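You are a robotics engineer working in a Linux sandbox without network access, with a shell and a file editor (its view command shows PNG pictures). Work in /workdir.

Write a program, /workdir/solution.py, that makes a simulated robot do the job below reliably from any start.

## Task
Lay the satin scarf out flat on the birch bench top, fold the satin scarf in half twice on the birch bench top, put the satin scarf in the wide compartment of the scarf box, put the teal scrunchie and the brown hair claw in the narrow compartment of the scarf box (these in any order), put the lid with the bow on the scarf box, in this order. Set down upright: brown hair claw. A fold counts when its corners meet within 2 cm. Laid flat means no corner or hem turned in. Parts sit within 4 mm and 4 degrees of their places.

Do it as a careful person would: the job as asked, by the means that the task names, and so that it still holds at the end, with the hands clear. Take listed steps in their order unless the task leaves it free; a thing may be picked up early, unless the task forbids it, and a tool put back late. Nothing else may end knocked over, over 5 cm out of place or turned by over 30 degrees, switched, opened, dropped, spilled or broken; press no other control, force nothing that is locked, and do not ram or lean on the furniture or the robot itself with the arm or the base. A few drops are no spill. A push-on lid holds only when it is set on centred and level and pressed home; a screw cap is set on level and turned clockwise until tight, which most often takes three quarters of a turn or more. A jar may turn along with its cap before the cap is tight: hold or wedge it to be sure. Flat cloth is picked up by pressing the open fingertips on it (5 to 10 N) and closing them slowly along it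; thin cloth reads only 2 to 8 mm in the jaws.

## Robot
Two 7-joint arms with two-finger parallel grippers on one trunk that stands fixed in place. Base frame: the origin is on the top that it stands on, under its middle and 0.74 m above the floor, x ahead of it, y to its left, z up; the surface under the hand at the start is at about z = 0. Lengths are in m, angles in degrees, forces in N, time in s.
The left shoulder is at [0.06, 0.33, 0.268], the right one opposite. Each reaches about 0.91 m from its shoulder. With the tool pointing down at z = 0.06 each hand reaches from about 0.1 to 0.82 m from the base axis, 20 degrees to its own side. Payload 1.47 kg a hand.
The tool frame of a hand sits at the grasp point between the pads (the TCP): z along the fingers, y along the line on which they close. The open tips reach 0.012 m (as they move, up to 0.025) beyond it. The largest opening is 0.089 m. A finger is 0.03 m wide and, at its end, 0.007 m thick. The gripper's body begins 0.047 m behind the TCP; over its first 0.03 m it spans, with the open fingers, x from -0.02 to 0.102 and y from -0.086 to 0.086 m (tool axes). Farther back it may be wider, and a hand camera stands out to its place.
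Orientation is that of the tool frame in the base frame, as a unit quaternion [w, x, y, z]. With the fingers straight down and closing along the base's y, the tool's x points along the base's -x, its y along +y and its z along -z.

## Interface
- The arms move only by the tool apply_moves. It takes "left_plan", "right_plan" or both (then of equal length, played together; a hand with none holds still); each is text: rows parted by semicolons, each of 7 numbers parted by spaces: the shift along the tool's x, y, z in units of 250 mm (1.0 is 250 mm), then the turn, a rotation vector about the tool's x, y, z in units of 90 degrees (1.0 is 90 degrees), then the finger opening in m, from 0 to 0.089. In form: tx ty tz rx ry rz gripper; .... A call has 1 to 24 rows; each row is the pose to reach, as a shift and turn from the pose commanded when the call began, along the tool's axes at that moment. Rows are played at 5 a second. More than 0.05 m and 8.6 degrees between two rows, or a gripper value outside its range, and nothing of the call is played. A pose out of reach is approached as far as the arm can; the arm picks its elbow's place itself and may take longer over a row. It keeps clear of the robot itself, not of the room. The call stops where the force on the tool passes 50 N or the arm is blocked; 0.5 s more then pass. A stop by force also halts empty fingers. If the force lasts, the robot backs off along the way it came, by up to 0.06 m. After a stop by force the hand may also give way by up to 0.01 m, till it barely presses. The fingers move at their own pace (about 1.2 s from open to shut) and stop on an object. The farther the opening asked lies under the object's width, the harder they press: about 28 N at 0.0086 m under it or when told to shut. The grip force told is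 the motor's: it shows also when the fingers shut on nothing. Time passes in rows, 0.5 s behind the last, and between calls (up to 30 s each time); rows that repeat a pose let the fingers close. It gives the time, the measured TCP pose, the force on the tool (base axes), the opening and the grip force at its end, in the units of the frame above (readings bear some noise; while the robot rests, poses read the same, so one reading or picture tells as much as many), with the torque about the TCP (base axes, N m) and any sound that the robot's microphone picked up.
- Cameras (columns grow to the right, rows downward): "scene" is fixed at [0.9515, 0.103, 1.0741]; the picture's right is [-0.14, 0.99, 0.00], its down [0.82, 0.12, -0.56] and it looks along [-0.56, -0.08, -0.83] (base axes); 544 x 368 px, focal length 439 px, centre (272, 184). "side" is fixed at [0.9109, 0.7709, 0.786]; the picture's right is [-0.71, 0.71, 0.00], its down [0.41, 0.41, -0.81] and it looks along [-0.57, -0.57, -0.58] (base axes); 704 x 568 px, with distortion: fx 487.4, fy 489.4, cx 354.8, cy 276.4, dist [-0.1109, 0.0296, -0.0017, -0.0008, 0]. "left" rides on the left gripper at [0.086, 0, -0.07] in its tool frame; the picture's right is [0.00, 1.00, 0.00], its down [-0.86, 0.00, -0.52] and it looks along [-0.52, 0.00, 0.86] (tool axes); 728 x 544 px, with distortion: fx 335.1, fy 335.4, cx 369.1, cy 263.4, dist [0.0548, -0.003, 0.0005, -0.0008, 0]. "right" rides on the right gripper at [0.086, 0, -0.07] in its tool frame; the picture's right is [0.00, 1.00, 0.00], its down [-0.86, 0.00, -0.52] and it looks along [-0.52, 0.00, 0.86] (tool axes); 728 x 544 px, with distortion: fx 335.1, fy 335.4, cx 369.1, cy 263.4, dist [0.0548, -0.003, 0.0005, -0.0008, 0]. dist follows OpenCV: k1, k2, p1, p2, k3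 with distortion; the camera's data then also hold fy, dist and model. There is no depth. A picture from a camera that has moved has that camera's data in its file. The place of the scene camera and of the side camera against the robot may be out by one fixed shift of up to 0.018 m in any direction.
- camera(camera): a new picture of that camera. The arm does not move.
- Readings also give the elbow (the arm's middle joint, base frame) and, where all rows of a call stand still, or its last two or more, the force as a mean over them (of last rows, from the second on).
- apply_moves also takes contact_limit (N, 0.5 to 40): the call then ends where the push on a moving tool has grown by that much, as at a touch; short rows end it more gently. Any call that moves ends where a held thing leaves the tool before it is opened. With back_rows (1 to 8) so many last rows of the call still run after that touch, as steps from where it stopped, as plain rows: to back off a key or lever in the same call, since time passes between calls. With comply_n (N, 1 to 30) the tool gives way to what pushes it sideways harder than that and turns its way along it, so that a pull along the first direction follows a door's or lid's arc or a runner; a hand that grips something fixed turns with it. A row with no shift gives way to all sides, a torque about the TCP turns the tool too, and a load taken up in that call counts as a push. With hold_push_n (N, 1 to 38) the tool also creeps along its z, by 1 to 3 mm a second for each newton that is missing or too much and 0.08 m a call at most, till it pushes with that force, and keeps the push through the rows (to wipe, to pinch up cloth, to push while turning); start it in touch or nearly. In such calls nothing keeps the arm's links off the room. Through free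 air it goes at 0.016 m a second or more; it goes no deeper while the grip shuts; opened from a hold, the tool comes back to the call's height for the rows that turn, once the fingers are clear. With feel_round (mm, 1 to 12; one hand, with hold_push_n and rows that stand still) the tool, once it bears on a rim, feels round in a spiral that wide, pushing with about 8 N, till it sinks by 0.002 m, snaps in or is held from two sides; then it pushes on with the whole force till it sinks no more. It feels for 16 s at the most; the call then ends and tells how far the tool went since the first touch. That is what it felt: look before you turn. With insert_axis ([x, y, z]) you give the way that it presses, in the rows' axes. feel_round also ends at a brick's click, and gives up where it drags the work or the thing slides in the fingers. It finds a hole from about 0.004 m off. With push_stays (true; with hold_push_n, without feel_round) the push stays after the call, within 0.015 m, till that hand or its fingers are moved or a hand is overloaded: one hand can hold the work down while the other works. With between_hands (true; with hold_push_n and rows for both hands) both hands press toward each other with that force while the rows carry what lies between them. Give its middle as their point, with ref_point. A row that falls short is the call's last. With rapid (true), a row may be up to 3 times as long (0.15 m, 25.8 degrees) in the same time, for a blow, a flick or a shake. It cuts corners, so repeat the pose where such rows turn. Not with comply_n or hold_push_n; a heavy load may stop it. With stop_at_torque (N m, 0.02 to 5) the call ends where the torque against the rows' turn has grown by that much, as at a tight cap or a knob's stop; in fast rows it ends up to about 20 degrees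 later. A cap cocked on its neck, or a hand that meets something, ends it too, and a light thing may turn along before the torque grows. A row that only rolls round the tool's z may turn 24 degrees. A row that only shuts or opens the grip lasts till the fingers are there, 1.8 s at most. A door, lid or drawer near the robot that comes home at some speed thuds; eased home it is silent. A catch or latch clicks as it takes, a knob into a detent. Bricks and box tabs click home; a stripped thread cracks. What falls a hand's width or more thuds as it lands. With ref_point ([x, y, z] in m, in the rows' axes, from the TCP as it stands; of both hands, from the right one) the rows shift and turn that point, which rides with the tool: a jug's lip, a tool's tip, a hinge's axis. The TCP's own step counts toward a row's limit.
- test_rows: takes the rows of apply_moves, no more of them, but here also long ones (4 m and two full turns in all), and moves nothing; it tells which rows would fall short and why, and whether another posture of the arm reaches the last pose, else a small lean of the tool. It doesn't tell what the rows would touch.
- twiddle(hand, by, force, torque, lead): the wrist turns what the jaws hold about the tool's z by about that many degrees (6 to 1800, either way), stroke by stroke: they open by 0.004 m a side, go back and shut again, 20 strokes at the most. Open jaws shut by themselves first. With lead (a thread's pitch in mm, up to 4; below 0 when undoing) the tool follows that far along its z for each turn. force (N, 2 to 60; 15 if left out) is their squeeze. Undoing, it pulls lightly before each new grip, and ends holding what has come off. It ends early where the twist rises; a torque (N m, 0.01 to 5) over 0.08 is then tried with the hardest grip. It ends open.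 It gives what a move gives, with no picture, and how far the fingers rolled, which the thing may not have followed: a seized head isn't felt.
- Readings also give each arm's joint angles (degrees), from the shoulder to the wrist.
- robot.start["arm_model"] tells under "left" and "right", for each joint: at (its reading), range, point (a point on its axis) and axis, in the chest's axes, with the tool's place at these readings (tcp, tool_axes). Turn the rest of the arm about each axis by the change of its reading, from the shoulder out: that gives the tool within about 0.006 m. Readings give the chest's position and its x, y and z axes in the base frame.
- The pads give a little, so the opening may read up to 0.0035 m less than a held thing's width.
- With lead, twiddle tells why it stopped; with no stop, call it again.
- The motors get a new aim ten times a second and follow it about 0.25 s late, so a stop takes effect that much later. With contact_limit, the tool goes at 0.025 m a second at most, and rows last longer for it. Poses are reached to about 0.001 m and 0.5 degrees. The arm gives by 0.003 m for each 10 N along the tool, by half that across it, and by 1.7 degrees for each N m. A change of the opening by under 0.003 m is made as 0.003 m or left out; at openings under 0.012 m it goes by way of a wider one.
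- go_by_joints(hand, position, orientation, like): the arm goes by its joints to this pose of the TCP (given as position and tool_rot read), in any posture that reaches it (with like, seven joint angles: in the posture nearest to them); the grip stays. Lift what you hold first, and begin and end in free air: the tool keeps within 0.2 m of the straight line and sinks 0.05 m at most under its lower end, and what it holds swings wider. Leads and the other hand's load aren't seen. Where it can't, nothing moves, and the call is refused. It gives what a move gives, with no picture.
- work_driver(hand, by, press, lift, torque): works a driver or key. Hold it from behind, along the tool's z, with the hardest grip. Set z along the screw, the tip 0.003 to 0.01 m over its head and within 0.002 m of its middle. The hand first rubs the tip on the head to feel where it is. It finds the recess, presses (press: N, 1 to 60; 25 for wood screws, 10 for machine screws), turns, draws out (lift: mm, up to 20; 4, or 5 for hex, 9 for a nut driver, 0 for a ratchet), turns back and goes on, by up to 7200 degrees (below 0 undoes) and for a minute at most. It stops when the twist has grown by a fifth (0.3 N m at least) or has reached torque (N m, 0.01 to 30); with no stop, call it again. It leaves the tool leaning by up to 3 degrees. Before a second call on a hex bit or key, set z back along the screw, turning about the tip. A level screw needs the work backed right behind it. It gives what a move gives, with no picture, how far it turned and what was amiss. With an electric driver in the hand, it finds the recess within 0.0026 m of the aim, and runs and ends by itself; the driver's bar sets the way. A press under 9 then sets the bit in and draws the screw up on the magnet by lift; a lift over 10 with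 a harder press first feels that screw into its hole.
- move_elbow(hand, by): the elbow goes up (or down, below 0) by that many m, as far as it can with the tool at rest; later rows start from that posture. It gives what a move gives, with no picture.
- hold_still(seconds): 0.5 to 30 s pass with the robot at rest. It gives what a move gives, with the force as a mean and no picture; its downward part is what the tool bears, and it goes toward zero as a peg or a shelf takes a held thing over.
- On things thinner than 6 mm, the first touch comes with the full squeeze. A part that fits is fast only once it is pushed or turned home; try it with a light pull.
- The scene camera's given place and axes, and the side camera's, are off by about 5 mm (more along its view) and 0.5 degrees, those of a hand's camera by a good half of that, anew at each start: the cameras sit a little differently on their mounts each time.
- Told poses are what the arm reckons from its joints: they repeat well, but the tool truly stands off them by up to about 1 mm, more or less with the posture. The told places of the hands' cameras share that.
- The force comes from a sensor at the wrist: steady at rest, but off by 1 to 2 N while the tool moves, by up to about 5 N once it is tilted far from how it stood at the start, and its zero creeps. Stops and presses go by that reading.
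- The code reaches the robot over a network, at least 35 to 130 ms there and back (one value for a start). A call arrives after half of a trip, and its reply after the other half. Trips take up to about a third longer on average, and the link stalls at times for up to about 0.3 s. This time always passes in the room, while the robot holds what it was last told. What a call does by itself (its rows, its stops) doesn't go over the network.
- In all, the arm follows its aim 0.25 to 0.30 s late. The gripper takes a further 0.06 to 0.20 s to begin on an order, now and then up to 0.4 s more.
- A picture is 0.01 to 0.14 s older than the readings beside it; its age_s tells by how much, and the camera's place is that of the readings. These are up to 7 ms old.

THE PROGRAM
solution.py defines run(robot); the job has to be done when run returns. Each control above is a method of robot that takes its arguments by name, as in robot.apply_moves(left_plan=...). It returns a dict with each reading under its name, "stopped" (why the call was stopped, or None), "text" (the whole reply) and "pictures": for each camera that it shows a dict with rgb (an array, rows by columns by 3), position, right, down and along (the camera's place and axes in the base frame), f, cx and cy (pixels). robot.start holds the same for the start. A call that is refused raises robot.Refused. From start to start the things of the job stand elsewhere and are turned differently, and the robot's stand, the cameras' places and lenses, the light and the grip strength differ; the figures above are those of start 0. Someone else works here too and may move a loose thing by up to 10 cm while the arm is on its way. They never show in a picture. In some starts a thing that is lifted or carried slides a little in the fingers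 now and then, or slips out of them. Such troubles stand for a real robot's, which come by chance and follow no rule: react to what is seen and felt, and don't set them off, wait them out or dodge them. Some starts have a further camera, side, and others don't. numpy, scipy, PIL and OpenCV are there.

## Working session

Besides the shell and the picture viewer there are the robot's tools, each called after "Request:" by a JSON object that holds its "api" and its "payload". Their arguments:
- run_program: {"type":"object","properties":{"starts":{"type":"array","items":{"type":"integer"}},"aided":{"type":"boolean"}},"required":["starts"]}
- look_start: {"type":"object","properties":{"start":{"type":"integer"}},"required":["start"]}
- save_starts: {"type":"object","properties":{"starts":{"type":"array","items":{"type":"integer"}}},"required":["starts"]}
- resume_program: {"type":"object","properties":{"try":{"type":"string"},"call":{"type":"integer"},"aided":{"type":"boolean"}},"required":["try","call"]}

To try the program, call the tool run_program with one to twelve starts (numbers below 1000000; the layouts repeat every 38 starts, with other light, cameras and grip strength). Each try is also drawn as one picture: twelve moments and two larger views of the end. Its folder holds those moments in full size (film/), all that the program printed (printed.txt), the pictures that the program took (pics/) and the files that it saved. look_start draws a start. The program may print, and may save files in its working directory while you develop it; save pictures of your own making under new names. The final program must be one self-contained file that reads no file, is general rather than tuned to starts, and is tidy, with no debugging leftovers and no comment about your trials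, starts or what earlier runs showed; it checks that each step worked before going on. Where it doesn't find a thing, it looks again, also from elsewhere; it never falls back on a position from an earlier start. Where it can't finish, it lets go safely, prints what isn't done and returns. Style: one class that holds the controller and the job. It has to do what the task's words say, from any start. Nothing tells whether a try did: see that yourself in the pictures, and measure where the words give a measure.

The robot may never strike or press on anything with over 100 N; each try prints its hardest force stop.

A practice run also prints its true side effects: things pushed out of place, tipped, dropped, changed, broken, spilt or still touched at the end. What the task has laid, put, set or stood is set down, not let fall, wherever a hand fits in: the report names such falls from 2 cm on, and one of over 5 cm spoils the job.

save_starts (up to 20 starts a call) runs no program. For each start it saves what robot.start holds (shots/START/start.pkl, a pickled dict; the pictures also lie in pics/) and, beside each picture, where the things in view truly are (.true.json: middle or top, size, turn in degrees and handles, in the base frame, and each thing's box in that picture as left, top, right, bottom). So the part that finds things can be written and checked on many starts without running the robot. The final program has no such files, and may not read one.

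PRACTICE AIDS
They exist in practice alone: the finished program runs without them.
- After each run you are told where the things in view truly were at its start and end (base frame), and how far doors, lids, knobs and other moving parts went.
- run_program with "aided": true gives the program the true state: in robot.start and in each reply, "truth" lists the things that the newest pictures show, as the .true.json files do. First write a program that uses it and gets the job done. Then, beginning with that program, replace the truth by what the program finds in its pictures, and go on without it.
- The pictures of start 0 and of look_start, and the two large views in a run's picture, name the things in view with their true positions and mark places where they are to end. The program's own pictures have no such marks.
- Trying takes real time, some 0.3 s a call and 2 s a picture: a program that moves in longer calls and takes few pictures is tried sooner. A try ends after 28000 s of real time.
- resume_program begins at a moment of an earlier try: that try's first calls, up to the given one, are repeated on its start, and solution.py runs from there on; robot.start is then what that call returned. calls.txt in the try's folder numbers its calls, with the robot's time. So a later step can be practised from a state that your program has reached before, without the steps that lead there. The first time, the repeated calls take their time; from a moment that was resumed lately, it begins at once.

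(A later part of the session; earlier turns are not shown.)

```bash
cd /workdir/dev; wc -l src/*; cat src/a_head.py src/b_arm.py
```

```text
  138 src/a_head.py
  229 src/b_arm.py
  100 src/c_see.py
  223 src/d_things.py
   76 src/e_scarf.py
  229 src/f_cloth.py
   76 src/g_fold.py
  192 src/h_job.py
 1263 total
"""Spread a scarf, fold it twice, box it with a scrunchie and a hair claw, and put the lid on.

A hand pose is six numbers: the place of the shut fingertips, the heading of the tool's x axis (the side of
its camera) in degrees, and the level vector, in degrees, by which the wrist leans from over the tips.
"""
import itertools
from collections import namedtuple

import cv2
import numpy as np
from scipy import ndimage
from scipy.optimize import least_squares
from scipy.spatial.transform import Rotation

HANDS = ("left", "right")
SIDE = {"left": 1, "right": -1}
OTHER = {"left": "right", "right": "left"}

# The robot
OPEN = 0.088
TIP = 0.026
TIP_HALF_WIDTH = 0.012
CAMERA = np.array([0.086, 0.0, -0.07 - TIP])
SIGHT = np.array([-0.342, 0.0, 0.94])
UPPER_ARM, FOREARM, FOREARM_KINK, WRIST_OFFSET, WRIST_TO_TIP = 0.2977, 0.3512, 12.75, 0.076, 0.273
HAND_BALLS = np.array([
    [0, 0, -0.025, 0.022], [0, 0.04, -0.09, 0.028], [0, -0.04, -0.09, 0.028], [0, 0.02, -0.14, 0.04],
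    [0, -0.02, -0.14, 0.04], [0, 0, -0.2, 0.052], [0, 0, -0.27, 0.052], [0.086, 0, -0.105, 0.026],
    [0.055, 0, -0.14, 0.02]])
REST_JOINTS = [-25, -15, 0, 138, 0, 56]
GIVE = 0.0003
CLEAR_HEIGHT = 0.085
MAX_STRAIN = 6.0

# The things
SCARF = 0.35
BITE = 0.036
GRIP_DEPTH = 0.036
PINCH_PUSH = 7
FOLD_INSET = {1: 0.05, 2: 0.025}
CREASE_DEPTH = 0.03
SIZE = {"box": np.array([0.290, 0.216, 0.042]), "lid": np.array([0.2245, 0.2985, 0.0175])}
WALL, FLOOR, BEVEL, DIVIDER, RIBBON, SKIRT = 0.0033, 0.004, 0.001, 0.0695, 0.023, 0.014
WIDE_MIDDLE, NARROW_MIDDLE = -0.037, 0.106
JAWS_FOR = {"lid": 0.05, "claw": 0.05, "scrunchie": 0.085}
GRIP_HEIGHT = {"lid": 0.02, "claw": 0.005, "scrunchie": 0.005}

# The bench and its map
BENCH_DEPTH = 0.835
CELL = 0.005
MAP = np.moveaxis(np.mgrid[-0.2:1.0:CELL, -0.9:0.95:CELL], 0, -1)

# How hanging cloth is laid: where the grips end, the way they go, by how much the cloth is turned on the way,
# how far it hangs, how high it is carried and how high the surface lies.
Lay = namedtuple("Lay", "end ahead turn hang top floor lean", defaults=[0.0, 0.0])


class Unfinished(Exception):
    """A step of the job could not be done."""


def unit(v):
    v = np.asarray(v, float)
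    return v / np.maximum(np.linalg.norm(v, axis=-1, keepdims=True), 1e-9)


def length(v):
    return np.linalg.norm(v, axis=-1)


def dot(a, b):
    return np.sum(a * b, axis=-1)


def cross(a, b):
    return a[..., 0] * b[..., 1] - a[..., 1] * b[..., 0]


def heading(v):
    v = np.asarray(v)
    return np.degrees(np.arctan2(v[..., 1], v[..., 0]))


def way(angle):
    return np.stack([np.cos(np.radians(angle)), np.sin(np.radians(angle))], axis=-1)


def leftward(v):
    return np.stack([-v[..., 1], v[..., 0]], axis=-1)


def wrap(angle, period=360):
    return (angle + period / 2) % period - period / 2


def over(value, limit):
    return np.maximum(value - limit, 0)


def pose(xy, z, yaw, lean=(0, 0)):
    return np.array([xy[0], xy[1], z, yaw, lean[0], lean[1]], float)


def shifted(hand_pose, xy=(0, 0), z=0.0):
    return hand_pose + pose(xy, z, 0)


def oblong(middles, turn, size):
    """Places spread over oblongs of a size."""
    own = np.mgrid[-0.5:0.5:7j, -0.5:0.5:7j].reshape(2, -1).T * size
    return np.asarray(middles)[..., None, :] + own @ way([turn, turn + 90])


def outside(places, middle, turn, size):
    """How far places lie outside an oblong."""
    return (np.abs((places - middle) @ way([turn, turn + 90]).T) - np.divide(size, 2)).max(axis=-1)


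class ScarfJob:
    """The controller of both arms, and the job."""

    def __init__(self, robot):
        self.robot = robot
        self.state = robot.start
        chest = np.array(self.state["chest position"])
        self.shoulder = {h: chest + self.state["arm_model"][h]["point"][0] for h in HANDS}
        self.aim = {h: self.measured(h) for h in HANDS}
        self.opening = {h: OPEN for h in HANDS}
        self.mount = {name: np.zeros(6) for name in HANDS + ("scene",)}
        self.chance = np.random.default_rng(0)
        self.unrest = 0.0
        self.places = {}
        self.front_edge = None
        self.clearance = None
        self.work_place = self.scarf_place = np.array([0.4, 0.0])
        self.work_turn = 0.0
        self.fold_way = None

    # ---- The arms' geometry

    @staticmethod
    def rotation(poses):
        poses = np.asarray(poses)
        zero = np.zeros(poses.shape[:-1])
        lean = Rotation.from_rotvec(np.stack([-poses[..., 5], poses[..., 4], zero], axis=-1), degrees=True)
        return lean * Rotation.from_euler("ZX", np.stack([poses[..., 3], zero + 180], axis=-1), degrees=True)

    def bearing(self, hand, place):
        return heading(np.asarray(place)[..., :2] - self.shoulder[hand][:2])

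    def measured(self, hand):
        w, x, y, z = self.state[hand + "_tool_rot"]
        turn = Rotation.from_quat([x, y, z, w])
        along = turn.apply([0, 0, 1])
        tip = self.state[hand + "_position"] + TIP * along
        lean = -unit(along[:2]) * heading([-along[2], length(along[:2])])
        yaw = heading((Rotation.from_rotvec([lean[1], -lean[0], 0], degrees=True) * turn).apply([1, 0, 0]))
        near = self.bearing(hand, tip) + SIDE[hand] * self.state[hand + "_joint angles"][6]
        return pose(tip, tip[2], near + wrap(yaw - near), lean)

    def arm_shape(self, hand, poses):
        """Balls that enclose hand and forearm, and how awkward each pose is for the arm with its elbow up."""
        axes = self.rotation(poses).as_matrix()
        along, shoulder = axes[:, :, 2], self.shoulder[hand]
        flange = poses[:, :3] - WRIST_TO_TIP * along
        outward = unit((flange - shoulder) * [1, 1, 0])
        forearm = outward
        for _ in range(3):
            offset = forearm + 0.5 * outward
            offset = unit(offset - dot(offset, along)[:, None] * along)
            wrist = flange - WRIST_OFFSET * offset
            reach, line = length(wrist - shoulder), unit(wrist - shoulder)
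            upward = unit([0, 0, 1] - line[:, 2:] * line)
            rise = np.arccos(np.clip((reach**2 + FOREARM**2 - UPPER_ARM**2) / (2 * reach * FOREARM), -1, 1))[:, None]
            elbow = wrist - FOREARM * (line * np.cos(rise) - upward * np.sin(rise))
            rise = rise + np.radians(FOREARM_KINK)
            forearm = line * np.cos(rise) - upward * np.sin(rise)
        bend = np.degrees(np.arctan2(dot(forearm, offset), dot(forearm, along)))
        roll = np.abs(poses[:, 3] - heading(outward))
        centres = np.concatenate([poses[:, None, :3] + np.einsum("nij,kj->nki", axes, HAND_BALLS[:, :3]),
                                  np.linspace(wrist, elbow, 5, axis=1)[:, :4]], axis=1)
        radii = np.r_[HAND_BALLS[:, 3], [0.058] * 4]
        to_trunk = (length(centres[..., :2]) - radii).min(axis=1)
        girth = radii[:-4] + 0.05 * (centres[:, :-4, 2] > 0.17)
        to_bases = np.min([(length(centres[:, :-4, :2] - base[:2]) - girth).min(axis=1)
                           for base in self.shoulder.values()], axis=0)
        to_wall = BENCH_DEPTH - np.maximum((self.behind_edge(centres[..., :2]) + radii).max(axis=1),
                                           self.behind_edge(elbow[:, :2]))
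        strain = (20 * over(reach, 0.59) + 600 * over(reach, 0.632) + 10 * over(0.23, reach) + 300 * over(0.17, reach)
                  + 0.05 * over(20, bend) + 0.3 * over(5, bend) + 0.02 * over(roll, 100) + 0.4 * over(roll, 155)
                  + 20 * over(dot(shoulder - elbow, outward), 0.07) + 500 * over(0.067, poses[:, 2] + axes[:, 2] @ CAMERA)
                  + 300 * over(0.075, to_trunk) + 300 * over(0.09, to_bases) + 200 * over(0.06, to_wall))
        return centres, radii, strain

    def easy_lean(self, hand, place, z):
        """The lean that brings a far place within reach, or keeps the wrist clear of the robot at a near one."""
        outward = place - self.shoulder[hand][:2]
        far = np.sqrt(0.59**2 - np.minimum(z, 0.5) ** 2) + WRIST_OFFSET
        lean = 200 * over(0.26, length(outward)) - np.minimum(200 * over(length(outward), far), 55)
        return unit(outward) * lean[..., None] + unit(place) * 200 * over(0.2, length(place))[..., None]

    def along_jaws(self, hand, towards):
        """The level direction of the line of the jaws, in the sense nearer to the given one."""
        line = leftward(way(self.aim[hand][3]))
        return line if line @ towards > 0 else -line

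    def strain(self, paths):
        """How awkward paths of equal length, by hand, are at their worst, nearness of the arms included."""
        shapes = [self.arm_shape(hand, np.atleast_2d(path)) for hand, path in paths.items()]
        total = sum(shape[2].max() for shape in shapes)
        return total + self.crowding(*shapes).max() if len(shapes) == 2 else total

    @staticmethod
    def crowding(one, other):
        gap = (length(one[0][:, :, None] - other[0][:, None]) - one[1][:, None] - other[1]).min(axis=(1, 2))
        return 30 * over(0.03, gap) + 600 * over(0.012, gap)

    def easiest(self, choices):
        """From lists of (cost, path) by hand, the paths that go best together, and their strain.

        The jaws are the same after half a turn, so each path is also tried that way round.
        """
        short_lists = []
        for hand, options in choices.items():
            rated = []
            for cost, path in options:
                path = np.atleast_2d(path)
                roll = np.mean(path[:, 3] - self.bearing(hand, path))
                for wanted in (wrap(roll), wrap(roll + 180)):
                    turned = path + pose((0, 0), 0, wanted - roll)
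                    shape = self.arm_shape(hand, turned)
                    detour = 0.001 * abs(turned[0, 3] - self.aim[hand][3]) + self.unrest * (self.chance.random() - 0.5)
                    rated.append((cost + detour + shape[2].max(), turned, shape))
            short_lists.append(sorted(rated, key=lambda entry: entry[0])[:12])
        best, idle = (np.inf, None), [self.resting_shape(hand) for hand in HANDS if hand not in choices]
        for group in itertools.product(*short_lists):
            cost = sum(entry[0] for entry in group)
            if cost < best[0]:
                cost += self.crowding(*[entry[2] for entry in group], *idle).max()
            if cost < best[0]:
                best = (cost, {hand: entry[1] for hand, entry in zip(choices, group)})
        return best

    # ---- Moving

    def force(self, hand):
        return np.array(self.state.get(hand + "_mean force", self.state[hand + "_wrist_force"]))

    def gap(self, hand):
        return self.state[hand + "_finger_gap"]

    def rows_text(self, hand, poses, openings):
        start = self.rotation(self.aim[hand])
        turns = self.rotation(poses)
        shifts = poses[:, :3] - turns.apply([0, 0, TIP]) - self.aim[hand][:3] + start.apply([0, 0, TIP])
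        rows = np.c_[start.inv().apply(shifts) / 0.25, (start.inv() * turns).as_rotvec(degrees=True) / 90, openings]
        return "; ".join(" ".join(f"{value:.5f}" for value in row) for row in rows)

    def play(self, rows, openings=None, **options):
        """Play rows of poses, by hand. True if the hands got to the end of them."""
        count = len(next(iter(rows.values())))
        rows = {hand: np.array(poses) for hand, poses in rows.items()}
        openings = {hand: np.broadcast_to((openings or {}).get(hand, self.opening[hand]), count) for hand in rows}
        for part in np.array_split(np.arange(count), -(-count // 24)):
            plans = {hand + "_plan": self.rows_text(hand, rows[hand][part], openings[hand][part]) for hand in rows}
            self.state = self.robot.apply_moves(**plans, **options)
            arrived = not self.state["stopped"]
            for hand in rows:
                wanted, now = rows[hand][part[-1]], self.measured(hand)
                miss = length(now[:3] - wanted[:3]) + 0.002 * length(now[3:] - wanted[3:])
                miss -= 0.0006 * length(self.force(hand))
                self.opening[hand] = openings[hand][part[-1]]
                self.aim[hand] = now if self.state["stopped"] or "hold_push_n" in options or miss > 0.003 else wanted
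                arrived = arrived and (miss < 0.012 or "hold_push_n" in options)
            if not arrived:
                return False
        return True

    def move(self, paths, step=0.035, openings=None, rest=0, **options):
        """Go in straight lines through poses, by hand, in steps of a row."""
        keys = {hand: np.vstack([self.aim[hand], path]) for hand, path in paths.items()}
        legs = np.array([np.diff(path, axis=0) for path in keys.values()])
        counts = np.maximum(length(legs[..., :3]) / step, (np.abs(legs[..., 3]) + length(legs[..., 4:])) / 8.4)
        counts = np.maximum(np.ceil(counts.max(axis=0)), 1).astype(int)
        rows = {hand: np.vstack([np.linspace(a, b, n + 1)[1:] for a, b, n in zip(path, path[1:], counts)]
                                + [path[-1]] * rest) for hand, path in keys.items()}
        return self.play(rows, openings, **options)

    def set_jaws(self, hands, opening):
        for _ in range(3):
            if self.play({hand: [self.aim[hand]] for hand in hands}, {hand: opening for hand in hands}):
                break

    def rest_pose(self, hand, roll=0.0):
        return pose(self.shoulder[hand][:2] + 0.38 * way(25 * SIDE[hand]), 0.12, 25 * SIDE[hand] + roll)

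    def resting_shape(self, hand):
        return self.arm_shape(hand, self.rest_pose(hand)[None])

    def route(self, hand, goal):
        """Long rows to a pose: up clear of the things, then round the shoulder."""
        def leg(start, end):
            count = max(length(end[:3] - start[:3]) / 0.075, (abs(end[3] - start[3]) + length(end[4:] - start[4:])) / 22)
            return np.linspace(start, end, int(count) + 2)

        rise = self.aim[hand][None]
        if rise[0, 2] < CLEAR_HEIGHT - 0.01:
            place = rise[0, :2]
            rise = leg(rise[0], pose(place, CLEAR_HEIGHT, rise[0, 3], self.easy_lean(hand, place, CLEAR_HEIGHT)))
        rows = leg(rise[-1], goal)
        ends = rows[[0, -1], :2] - self.shoulder[hand][:2]
        rows[:, :2] = self.shoulder[hand][:2] + (np.linspace(*length(ends), len(rows))[:, None]
                                                 * way(np.linspace(*heading(ends), len(rows))))
        rows[1:-1, 0] = np.maximum(rows[1:-1, 0], np.sqrt(over(0.22**2, rows[1:-1, 1] ** 2)))
        return np.vstack([rise[1:], rows[1:]])

    def travel(self, goals, opening=OPEN):
        """Bring empty hands to poses through the air; a hand without a goal gets out of the way."""
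        openings = {hand: opening for hand in goals}
        goals = {hand: goals.get(hand, self.rest_pose(hand)) for hand in HANDS}
        for tolerated in (1, MAX_STRAIN, np.inf):
            if not any(map(self.wound_up, HANDS)) and self.play_apart(goals, openings, tolerated):
                return
            self.withdraw({hand: self.rest_pose(hand, goal[3] - self.bearing(hand, goal)) for hand, goal in goals.items()})
        raise Unfinished("the arms cannot get to where they are needed")

    def wound_up(self, hand):
        joints = self.state[hand + "_joint angles"]
        return max(abs(joints[2]), abs(joints[4])) > 85 or joints[5] < 0

    def withdraw(self, goals):
        """Bring both hands to poses at the side; an arm that is stuck or wound up goes by its joints."""
        self.play_apart(goals)
        for hand, goal in goals.items():
            if length(self.aim[hand][:3] - goal[:3]) > 0.02:
                self.play({hand: self.route(hand, goal)}, rapid=True)
        for hand, goal in goals.items():
            if self.wound_up(hand) or length(self.aim[hand][:3] - goal[:3]) > 0.02:
                self.state = self.robot.go_by_joints(
                    hand=hand, position=shifted(goal, z=0.08)[:3].tolist(),
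                    orientation=np.roll(self.rotation(goal).as_quat(), 1).tolist(),
                    like=REST_JOINTS + [float(SIDE[hand] * (goal[3] - self.bearing(hand, goal)))])
                self.aim[hand] = self.measured(hand)

    def raise_elbows(self):
        """An elbow drifts sideways as its hand turns; bring it back up, clear of the wall and the other arm."""
        for hand in HANDS:
            flange = self.aim[hand][:3] - self.rotation(self.aim[hand]).apply([0, 0, WRIST_TO_TIP])
            if abs(cross(way(self.bearing(hand, flange)), self.state[hand + "_elbow"] - self.shoulder[hand])) > 0.06:
                self.state = self.robot.move_elbow(hand=hand, by=0.3)

    def play_apart(self, goals, openings=None, tolerated=np.inf):
        """Go to both goals together or, where the arms would meet, one after the other. True if the hands got there."""
        routes, timings = {hand: self.route(hand, goals[hand]) for hand in HANDS}, []
        for waits in ({}, {"left": len(routes["right"])}, {"right": len(routes["left"])}):
            count = max(waits.get(hand, 0) + len(routes[hand]) for hand in HANDS)
            rows = {hand: np.vstack([self.aim[hand]] * waits.get(hand, 0) + [routes[hand]]
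                                    + [routes[hand][-1]] * count)[:count] for hand in HANDS}
            crowding = self.crowding(*[self.arm_shape(hand, rows[hand]) for hand in HANDS])
            timings.append((crowding.max() - crowding[-1] + 0.7 * bool(waits), rows))
        crowding, rows = min(timings, key=lambda timing: timing[0])
        if crowding > tolerated:
            return False
        arrived = self.play(rows, openings, rapid=True)
        self.raise_elbows()
        return arrived
```

```bash
cd /workdir/dev; cat src/f_cloth.py src/g_fold.py src/h_job.py
```

```text
    # ---- Handling cloth. A grip is a place and the way along the jaws that points into the cloth.

    @staticmethod
    def pinch_poses(place, inward, lean_cost=0.06):
        """Poses, with their costs, that pinch at a place; the hand may lean about the line of its jaws."""
        ridge = leftward(inward)
        return [(lean_cost * abs(lean), pose(place - np.sign(lean) * 0.6 * TIP_HALF_WIDTH * ridge,
                                             TIP_HALF_WIDTH * np.sin(np.radians(abs(lean))), heading(ridge), lean * ridge))
                for lean in (0, 9, -9, 18, -18)]

    def press_down(self, poses, push):
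        """Set the fingertips on a surface with a given force."""
        self.move({hand: shifted(poses[hand], z=0.015) for hand in poses})
        unloaded = {hand: self.force(hand)[2] for hand in poses}
        self.move({hand: shifted(poses[hand], z=-GIVE * push) for hand in poses}, step=0.005, contact_limit=push + 4)
        for _ in range(3):
            missing = {hand: push + unloaded[hand] - self.force(hand)[2] for hand in poses}
            if max(map(abs, missing.values())) < 2:
                break
            spare = {hand: self.aim[hand][2] - poses[hand][2] + GIVE * push + 0.0015 for hand in poses}
            self.move({hand: shifted(self.aim[hand], z=-min(GIVE * missing[hand], spare[hand])) for hand in poses})

    def pinch(self, poses, bite, tries=1, floor=0.0, sweep=np.zeros(2), push=PINCH_PUSH):
        """Pinch up cloth at the given poses; gives the hands that hold some.

        With a sweep, one finger stays put and pins the cloth while the other goes that way and ploughs it up.
        """
        starts = {hand: shifted(poses[hand], -sweep * bite / 2, floor) for hand in poses}
        self.travel({hand: shifted(starts[hand], z=CLEAR_HEIGHT) for hand in poses}, bite)
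        empty = list(poses)
        for attempt in range(tries):
            if attempt:
                bite += 0.016
                self.set_jaws(empty, bite)
            self.press_down({hand: starts[hand] for hand in empty}, push)
            openings = np.r_[np.arange(bite - 0.004, 0.01, -0.004), 0, 0]
            rows = {hand: [shifted(self.aim[hand], sweep * (bite - opening) / 2, 0.01 * (bite - opening))
                           + pose((0, 0), 0, 0.6 * (-1) ** row * (opening > 0))
                           for row, opening in enumerate(openings)] for hand in empty}
            if not self.play(rows, {hand: openings for hand in empty}):
                self.set_jaws(empty, 0.0)
            self.move({hand: shifted(self.aim[hand], z=0.014) for hand in empty}, step=0.007)
            empty = [hand for hand in poses if not self.holding([hand])]
            if not empty:
                break
        return self.holding(poses)

    def holding(self, hands):
        return [hand for hand in hands if 0.0009 < self.gap(hand) < 0.02]

    def let_go(self, outward, opening):
        """Open the jaws low over the cloth, giving the bite back outward, and rise."""
        steps = ((0.15, 0), (0.35, 0), (0.5, 0), (0.6, 0.005), (0.6, 0.02), (0.6, 0.05), (0.6, CLEAR_HEIGHT))
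        rows = {hand: [shifted(self.aim[hand], share * out * opening, z) for share, z in steps]
                for hand, out in outward.items()}
        if not self.play(rows, {hand: opening for hand in outward}):
            self.set_jaws(outward, opening)

    def carry_path(self, hand, grip, middle, lay, stretch=1.0):
        """From a grip, up till the cloth hangs free, round to the start of the lay, and down so that it trails out."""
        slope = np.array([[-lay.hang - 0.06, lay.hang + 0.02], [0.015 - lay.hang, lay.hang - 0.03],
                          [-lay.hang / 2, lay.hang / 2 - 0.008], [-0.028, 0.025], [0, 0.007]])
        lifted = np.linspace(middle, self.scarf_place, 3)
        middles = np.vstack([lifted[1:], np.linspace(lifted[-1], lay.end + slope[0, 0] * lay.ahead, 5)[1:],
                             lay.end + slope[:, :1] * lay.ahead])
        heights = np.r_[lay.top / 2, [lay.top] * 5, slope[:, 1] + lay.floor]
        turns = lay.turn * np.r_[0, np.linspace(0, 1, 5), [1] * 5]
        aside = stretch * length(grip[:2] - middle)
        outward = way(heading(grip[:2] - middle) + turns)
        places = middles + aside * outward
        leans = self.easy_lean(hand, places, heights) + outward * (aside > 0.02) * 300 * over(0.09, aside)
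        leans[-2:] += lay.lean * lay.ahead
        return np.vstack([grip, shifted(grip, z=CLEAR_HEIGHT), np.c_[places, heights, grip[3] + turns, leans]])

    def plan_carry(self, grips, lays):
        """The cost, the grip poses by hand and the lay that are easiest, from a list of (cost, lay)."""
        middle = np.mean([grip[0] for grip in grips.values()], axis=0)
        best = (np.inf, None, None)
        for cost, lay in sorted(lays, key=lambda entry: entry[0]):
            if cost < best[0]:
                strain, paths = self.easiest({hand: [(extra, self.carry_path(hand, grip, middle, lay))
                                                     for extra, grip in self.pinch_poses(*grips[hand])] for hand in grips})
                if cost + strain < best[0]:
                    best = (cost + strain, {hand: path[0] for hand, path in paths.items()}, lay)
        return best

    def carry(self, poses, lay, stretch=0.98, taut=False, opening=BITE):
        """Carry the pinched cloth, lay it down and let go. False if a hand lost it or fell short on the way."""
        middle = np.mean([grip[:2] for grip in poses.values()], axis=0)

        def follow(first, last, **options):
            paths = {hand: self.carry_path(hand, poses[hand], middle, lay, stretch)[first:last] for hand in poses}
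            return self.holding(poses) == list(poses) and self.move(paths, **options)

        going = True
        if taut:
            going = follow(2, 4, step=0.04, rest=2)
            if going:
                stretch = self.pull_taut() / length(poses["left"][:2] - poses["right"][:2])
        if going and follow(4 if taut else 2, 8, step=0.04) and follow(8, None) and self.holding(poses) == list(poses):
            self.let_go({hand: self.along_jaws(hand, lay.ahead) for hand in poses}, opening)
            self.scarf_place = lay.end - lay.ahead * (lay.hang / 2 - 0.015)
            return True
        self.put_cloth_down()
        return False

    def pull_taut(self):
        """Part the hands till the hem between them is straight; gives a width at which it is just slack."""
        def between():
            return self.aim["left"][:2] - self.aim["right"][:2]

        def tension():
            return (self.force("right") - self.force("left"))[:2] @ unit(between()) / 2

        for _ in range(2):
            room = SCARF - 0.06 - length(between())
            if tension() > 0.8 or room < 0.003 or len(self.holding(HANDS)) < 2:
                break
            self.move({hand: shifted(self.aim[hand], SIDE[hand] * unit(between()) * room / 2) for hand in HANDS},
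                      step=0.003, contact_limit=1.5)
        return length(between()) - (0.004 + 0.0008 * tension()) * (tension() > 0.8)

    def diagonal_lays(self, inward):
        """The lays that trail the scarf from one corner across the work area."""
        lays = []
        for ahead in way(self.work_turn + np.arange(45, 360, 90)):
            turn = wrap(heading(-ahead) - heading(inward))
            lay = Lay(self.work_place + 0.2 * ahead, ahead, np.clip(turn, -90, 90), 0.36, 0.46)
            lays.append((0.004 * abs(turn), lay))
        return lays

    def put_cloth_down(self):
        """Lay down whatever cloth is still held, in the work area if the arms get there."""
        hands = self.holding(HANDS)
        if len(hands) == 1 and self.aim[hands[0]][2] > 0.03:
            hand, other = hands[0], OTHER[hands[0]]
            away = unit(self.aim[other][:2] - self.aim[hand][:2])
            self.move({other: shifted(self.aim[other], 0.05 * away)}, openings={other: OPEN})
            self.play({other: self.route(other, self.rest_pose(other))}, rapid=True)
            self.scarf_place = self.aim[hand][:2]
            paths = [self.carry_path(hand, self.aim[hand], self.scarf_place, lay._replace(turn=0))[4:]
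                     for _, lay in self.diagonal_lays(away)]
            self.move({hand: min(paths, key=lambda path: self.strain({hand: path}))})
        if hands and self.aim[hands[0]][2] > 0.03:
            shift = self.work_place - np.mean([self.aim[hand][:2] for hand in hands], axis=0)
            self.move({hand: shifted(self.aim[hand], shift, 0.02 - self.aim[hand][2]) for hand in hands})
        self.set_jaws(HANDS, 0.05)
        self.scarf_place = self.work_place

    # ---- Laying the scarf flat

    @staticmethod
    def pairs_of(tips, outline):
        """Pairs of tips, in anticlockwise order, with the doubt that they are the two ends of one hem."""
        pairs = []
        for one, other in itertools.permutations(tips, 2):
            apart = length(one[2] - other[2])
            arc = np.roll(outline, -one[1], axis=0)[:(other[1] - one[1]) % len(outline)]
            if 0.13 < apart < SCARF + 0.02 and len(arc) < len(outline) / 2:
                bulge = over(cross(arc - one[2], unit(other[2] - one[2])), 0.008).mean()
                doubts = np.minimum(sorted([one[0], other[0]]), 2.5)
                pairs.append((doubts @ (1, 0.6) + 9 * over(SCARF - 0.015, apart) + bulge / 0.02, one, other))
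        return sorted(pairs, key=lambda pair: pair[0])

    def room_to_pinch(self, place, inward):
        return self.room(place + np.c_[[0.015, 0.06]] * inward).min() > 0.013

    def plan_spread(self, tips):
        """Plan to hang the scarf from one tip, or two in anticlockwise order, and lay it out with the same face up."""
        grips = [(place + GRIP_DEPTH * inward, inward) for _, _, place, inward in tips]
        if len(tips) == 1:
            lays = self.diagonal_lays(grips[0][1])
        else:
            lays = []
            for ahead in way(self.work_turn + np.arange(0, 360, 90)):
                turn = wrap(heading(-ahead) - heading(leftward(grips[1][0] - grips[0][0])))
                lays.append((0.003 * abs(turn), Lay(self.work_place + 0.148 * ahead, ahead, turn, 0.325, 0.42)))
        return min((self.plan_carry(dict(zip(hands, grips)), lays) for hands in (HANDS, HANDS[::-1])),
                   key=lambda plan: plan[0])

    def spread_once(self, outline, picture, unrest):
        tips = [tip for tip in self.tips_of(outline, picture) if self.room_to_pinch(tip[2], tip[3])][:9]
        choices = self.pairs_of(tips, outline)[:7] + [(6 + tip[0], tip) for tip in tips[:4]]
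        choices = [(doubt + unrest * self.chance.random(), chosen) for doubt, *chosen in choices]
        best = (np.inf,)
        for doubt, chosen in sorted(choices, key=lambda choice: choice[0]):
            if doubt < best[0]:
                strain, poses, lay = self.plan_spread(chosen)
                if strain < MAX_STRAIN and doubt + strain / 4 < best[0]:
                    best = (doubt + strain / 4, chosen, poses, lay)
        if len(best) > 1:
            self.spread(*best[1:])
        return len(best) > 1

    def spread(self, tips, poses, lay):
        slack = len(tips) == 2 and length(tips[0][2] - tips[1][2]) < SCARF - 0.015
        if self.pinch(poses, BITE + 0.006 * slack, 2) == list(poses):
            self.carry(poses, lay, taut=slack)
        else:
            self.set_jaws(poses, BITE)

    def shake_out(self, outline):
        """Hang the scarf from a light pinch of its top layer, so that folds fall open, and trail it over the work area."""
        middle, plans = outline.mean(axis=0), []
        for place in self.chance.choice(outline, 24):
            grip = (middle + 0.55 * (place - middle), unit(middle - place))
            if abs(self.room(grip[0][None])[0]) > 0.035 and self.behind_edge(grip[0]) > 0.04:
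                plans += [self.plan_carry({hand: grip}, self.diagonal_lays(grip[1])) for hand in HANDS]
        strain, poses, lay = min(plans, key=lambda plan: plan[0] + self.chance.random(), default=(np.inf, None, None))
        if strain > 2 * MAX_STRAIN:
            raise Unfinished("the scarf is out of reach")
        if self.pinch(poses, BITE, 2, push=5):
            self.carry(poses, lay)

    def lay_flat(self):
        widest, fruitless = 0, 0
        for attempt in itertools.count():
            outline, picture = self.look_at_scarf()
            if self.lies_flat(outline) and self.plan_fold(self.corners_of(outline), 1)[0] < 2 * MAX_STRAIN:
                return outline
            if attempt == 12:
                raise Unfinished("the scarf does not lie flat")
            area = self.area(outline)
            fruitless = fruitless + 1 if area < min(1.05 * widest, 0.65 * SCARF**2) else 0
            widest = max(widest, area)
            if fruitless == 2 or not self.spread_once(outline, picture, min(0.4 * over(attempt, 2), 1.5)):
                self.shake_out(outline)
                widest = 0

    # ---- Folding. Both hands lift the scarf by its middle line, so that its halves hang together, and lay it down so.

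    def plan_fold(self, corners, layers):
        """The cost, the grip poses by hand and the lay of the easiest fold that halves a long side."""
        plans = []
        for ring in (np.roll(corners, edge, axis=0) for edge in range(4)):
            near, far = ring[:2], ring[:1:-1]
            if length(far - near).min() > 0.75 * SCARF:
                ends, across = (near + far) / 2, unit(np.sum(far - near, axis=0))
                places = ends + FOLD_INSET[layers] * unit(ends[::-1] - ends)
                lays = []
                for ahead in way(self.work_turn + np.arange(0, 360, 90)):
                    turn = wrap(heading(ahead) - heading(across), 180)
                    lays.append((0.02 * abs(turn), Lay(self.work_place + 0.07 * ahead, ahead, turn, 0.16, 0.19, lean=15)))
                plans.append(self.plan_carry({hand: (place, across) for hand, place in zip(HANDS, places)}, lays))
        return min(plans, key=lambda plan: plan[0])

    def fold_over(self, corners, layers):
        _, poses, lay = self.plan_fold(corners, layers)
        self.fold_way = -lay.ahead
        self.pinch(poses, BITE, push=5 + 3 * layers)
        if min(map(self.gap, poses)) > 0.0012 * layers:
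            self.carry(poses, lay, stretch=0.99)
        else:
            self.move({hand: shifted(poses[hand], z=0.004) for hand in poses})
            self.set_jaws(poses, BITE)

    def is_folded(self, outline, times):
        """Whether the outline is the oblong of a scarf folded so many times."""
        if times == 0:
            return self.lies_flat(outline)
        corners = self.corners_of(outline)
        sides = np.sort(length(corners - np.roll(corners, 1, axis=0)))
        excess = sides - SCARF / np.array([2, 2, times, times])
        return 0.95 < self.area(outline) * 2**times / SCARF**2 < 1 + 0.035 * times and -0.016 < excess.min() < excess.max() < 0.013

    def fold(self, outline, layers):
        """Fold the scarf in half; gives its new outline."""
        for _ in range(3):
            self.fold_over(self.corners_of(outline), layers)
            outline = self.look_at_scarf()[0]
            if self.is_folded(outline, layers):
                return outline
            if not self.is_folded(outline, layers - 1):
                break
        raise Unfinished("the corners of a fold do not meet")

    # ---- The folded scarf goes into the box, hanging from the middle of its last crease.

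    def plan_boxing(self, crease, inward):
        lays = []
        for ahead in way(self.places["box"][3] + np.arange(0, 360, 90)):
            turn = wrap(heading(-ahead) - heading(inward))
            lays.append((0.003 * abs(turn), Lay(self.in_box(WIDE_MIDDLE) + 0.07 * ahead, ahead, turn, 0.16, 0.23, 0.007)))
        return self.plan_carry({"left": (crease + 0.016 * inward, inward)}, lays)

    def lift_into_box(self, outline, inward):
        corners = self.corners_of(outline)
        sides = np.roll(corners, -1, axis=0) - corners
        edge = np.argmax(leftward(sides) @ inward)
        inward = leftward(unit(sides[edge]))
        _, poses, lay = self.plan_boxing(corners[edge] + sides[edge] / 2, inward)
        if self.pinch(poses, 0.028, floor=0.001, sweep=inward, push=10):
            self.carry(poses, lay, opening=0.016)

    def box_scarf(self):
        outline = self.fold(self.fold(self.lay_flat(), 1), 2)
        for _ in range(3):
            self.lift_into_box(outline, self.fold_way)
            outline = self.look_at_scarf()[0]
            if outside(outline, self.in_box(WIDE_MIDDLE), self.places["box"][3], (0.21, 0.21)).max() < 0.008:
                return
            if not self.is_folded(outline, 2):
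                break
        raise Unfinished("the scarf does not lie folded in the wide compartment")

    # ---- Carrying the claw, the scrunchie and the lid

    def plan_bring(self, name, goal, height, hands=HANDS):
        """The strain, hand and path that grip a thing, carry it with its foot at a height and set it down at a pose."""
        thing, choices = self.places[name], []
        start = pose(*self.placed(thing, [0, 0, GRIP_HEIGHT[name]]), thing[3], thing[4:])
        for start[3] in range(0, 180, 30) if name == "scrunchie" else [thing[3]]:
            path = np.zeros((7, 6))
            path[1:, :2] = np.linspace(start[:2], goal[:2], 5)[[0, 1, 2, 3, 4, 4]]
            path[2:5, 0] = np.maximum(path[2:5, 0], 0.34)
            path[1:, 2] = GRIP_HEIGHT[name] + np.r_[[height] * 5, goal[2]]
            path[1:, 3] = start[3] + wrap(goal[3] - start[3], 180) * np.array([0, 0, 0.5, 1, 1, 1])
            path[0], path[1, 4:] = start, start[4:]
            for lean in range(-30, 31, 10):
                leaning = np.c_[np.zeros((7, 4)), lean * way(path[:, 3])]
                choices.append((0.1 * abs(lean), shifted(path + leaning, z=TIP_HALF_WIDTH * np.sin(np.radians(abs(lean))))))
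        strain, paths = min((self.easiest({hand: choices}) for hand in hands), key=lambda plan: plan[0])
        return strain, *next(iter(paths.items()))

    def bring(self, name, goal, height):
        """Take a located thing and carry it till it is over a pose. Gives the hand and its pose for setting it down."""
        seen = self.places[name]
        strain, hand, path = self.plan_bring(name, goal, height)
        if strain > 3 * MAX_STRAIN:
            raise Unfinished(f"the {name} is out of reach")
        self.travel({hand: shifted(path[0], z=0.07)}, JAWS_FOR[name])
        now = self.spot(name, self.picture(hand))
        if now is None or length(now[:2] - seen[:2]) > 0.01:
            raise Unfinished(f"the {name} has moved")
        self.move({hand: shifted(path[0], z=0.032)})
        if not self.move({hand: path[0]}, step=0.005, contact_limit=8) and self.aim[hand][2] > path[0, 2] + 0.006:
            raise Unfinished(f"the fingers do not get down beside the {name}")
        self.set_jaws([hand], 0.0)
        carried = self.grips(hand, name) and self.move({hand: path[1:-1]})
        if not (carried and self.grips(hand, name)):
            if self.grips(hand, name):
                self.move({hand: path[1]})
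                self.set_down(hand, name, path[0])
            raise Unfinished(f"the {name} did not come along")
        return hand, path[-1]

    def grips(self, hand, name):
        return 0.0009 < self.gap(hand) < 0.03 if name == "scrunchie" else 0.01 < self.gap(hand) < 0.035

    def set_down(self, hand, name, end):
        self.move({hand: shifted(end, z=min(0.015, self.aim[hand][2] - end[2]))})
        self.move({hand: shifted(end, z=-0.001)}, step=0.004, contact_limit=4)
        self.set_jaws([hand], JAWS_FOR[name] - 0.01)
        self.move({hand: shifted(self.aim[hand], z=0.05)})

    def put_in_narrow(self, name, side):
        """Put the claw or the scrunchie in one half of the narrow compartment, unless it is there."""
        def there():
            return outside(self.locate(name)[:2], self.in_box(NARROW_MIDDLE), self.places["box"][3], (0.04, 0.18)) < 0

        self.locate("box")
        if not there():
            goal = pose(self.in_box(NARROW_MIDDLE, 0.046 * side), FLOOR + 0.001, self.places["box"][3])
            hand, end = self.bring(name, goal, SIZE["box"][2] + 0.012)
            self.set_down(hand, name, end)
            if not there():
                raise Unfinished(f"the {name} is not in the narrow compartment")

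    # ---- The lid

    def choose_work_area(self):
        """The square of free bench, the lid aside, that suits both arms best."""
        middles = np.mgrid[0.3:0.48:0.01, -0.26:0.16:0.01].reshape(2, -1).T
        best = (np.inf,)
        for turn in range(-45, 45, 15):
            room = self.room(oblong(middles, turn, (SCARF, SCARF)), ["box"]).min(axis=1)
            cost = (4000 * over(0.055, room) ** 2 + 0.02 * abs(turn)
                    + 300 * (middles[:, 0] - 0.41) ** 2 + 100 * (middles[:, 1] + 0.03) ** 2)
            if cost.min() < best[0]:
                best = (cost.min(), middles[cost.argmin()], turn)
        _, self.work_place, self.work_turn = best

    def move_lid(self, suits, height):
        """Set the lid down at the nearest free place that suits."""
        middles, choices = MAP[::4, ::4].reshape(-1, 2), []
        to_bases = np.min([length(middles - base[:2]) for base in self.shoulder.values()], axis=0)
        for turn in range(0, 180, 45):
            feet = oblong(middles, turn, SIZE["lid"][:2])
            room = self.room(feet, ["box"]).min(axis=1)
            cost = length(middles - self.places["lid"][:2]) + 10 * over(0.05, room) + 3 * over(0.42, to_bases)
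            free = (room > 0.02) & (to_bases > 0.3) & suits(feet)
            choices += [(cost[i], pose(middles[i], 0, turn)) for i in np.flatnonzero(free)]
        for _, goal in sorted(choices, key=lambda choice: choice[0])[:400]:
            if self.plan_bring("lid", goal, height)[0] < MAX_STRAIN:
                hand, end = self.bring("lid", goal, height)
                self.set_down(hand, "lid", end)
                self.places["lid"] = goal
                return
        raise Unfinished("there is no free place for the lid")

    def make_room(self):
        def clear(feet, margin=0.06):
            return outside(feet, self.work_place, self.work_turn, (SCARF, SCARF)).min(axis=-1) > margin

        def lid_clear():
            lid = self.locate("lid")
            return clear(oblong(lid[:2], lid[3], SIZE["lid"][:2]), 0.04) and lid[2] < 0.006

        self.choose_work_area()
        if not lid_clear():
            self.move_lid(clear, 0.08)
            if not lid_clear():
                raise Unfinished("the lid is in the way")

    def seat_lid(self, hand, end):
        """Hook one corner of the lid over the box and draw it in, which squares the box with it; then lower the rest."""
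        box = self.places["box"]
        meant = pose(box[:2], SIZE["box"][2] - SKIRT + self.aim[hand][2] - end[2], box[3] + 90)
        held = self.exact_pose("lid", self.picture(hand), meant)
        if held is not None:
            end = end + meant - held
        axes = way(box[3] + np.array([0, 90]))
        axes *= np.where(axes @ self.front_edge[0] < 0, -1, 1)[:, None]
        corner, tilt = axes.sum(axis=0), np.degrees(0.013 / SIZE["box"][:2]) @ axes
        self.move({hand: end + pose(0.003 * corner, SKIRT + 0.02, 0, tilt)})
        steps = ((0.003, SKIRT + 0.003, 1), (-0.005, SKIRT + 0.003, 1), (-0.0035, SKIRT + 0.003, 1), (-0.0035, 0.004, 0))
        self.move({hand: [end + pose(out * corner, z, 0, share * tilt) for out, z, share in steps]}, step=0.003, contact_limit=7)
        self.set_down(hand, "lid", shifted(end, -0.0035 * corner, -0.002))
        self.places["lid"] = pose(box[:2], SIZE["box"][2] - SKIRT, box[3] + 90)

    def lid_is_on(self):
        lid, box = self.locate("lid"), self.places["box"]
        return length(lid[:2] - box[:2]) < 0.025 and abs(lid[2] + SKIRT - SIZE["box"][2]) < 0.004 and length(lid[4:]) < 1.2

    def put_lid_on(self):
        def lid_off_box():
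            lid, box = self.places["lid"], self.places["box"]
            return outside(oblong(lid[:2], lid[3], SIZE["lid"][:2]), box[:2], box[3], SIZE["box"][:2]).min() > 0

        def seat():
            return pose(self.places["box"][:2], SIZE["box"][2] - SKIRT, self.places["box"][3] + 90)

        if self.lid_is_on():
            return
        height = SIZE["box"][2] + 0.02
        if not lid_off_box() or self.plan_bring("lid", seat(), height)[0] > MAX_STRAIN / 2:
            self.move_lid(lambda feet: length(feet.mean(axis=1) - self.work_place) < 0.05, height)
        self.locate("box")
        self.locate("lid")
        self.seat_lid(*self.bring("lid", seat(), height))
        if not self.lid_is_on():
            raise Unfinished("the lid does not sit on the box")

    # ---- The job

    def release(self):
        """Set down whatever is held right where it is, open the hands and draw them back."""
        for hand in HANDS:
            if self.opening[hand] == 0 and self.gap(hand) > 0.0009:
                self.move({hand: shifted(self.aim[hand], z=0.01 - self.aim[hand][2])}, step=0.005, contact_limit=4)
        self.set_jaws(HANDS, 0.05)
        self.travel({})

    def attempt(self, step, *arguments):
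        """Do a step; gives what went wrong, or None."""
        try:
            step(*arguments)
        except (Unfinished, self.robot.Refused) as trouble:
            return str(trouble)
        return None

    def steps(self):
        return [("find the things", 2, self.survey),
                ("make room on the bench", 5, self.make_room),
                ("lay out, fold and box the scarf", 5, self.box_scarf),
                ("put the hair claw in the box", 6, self.put_in_narrow, "claw", 1),
                ("put the scrunchie in the box", 6, self.put_in_narrow, "scrunchie", -1),
                ("put the lid on", 7, self.put_lid_on)]

    def run(self):
        steps = self.steps()
        for number, (_, tries, *step) in enumerate(steps):
            for failures in range(tries):
                self.unrest = min(failures, 3)
                trouble = self.attempt(*step)
                if trouble is None:
                    break
                self.attempt(self.release)
            else:
                print(f"Not done ({trouble}):", "; ".join(later[0] for later in steps[number:]))
                return
        self.attempt(self.travel, {})
        print("Done: the folded scarf, the scrunchie and the hair claw are in the box, and the lid is on.")


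def run(robot):
    ScarfJob(robot).run()
```

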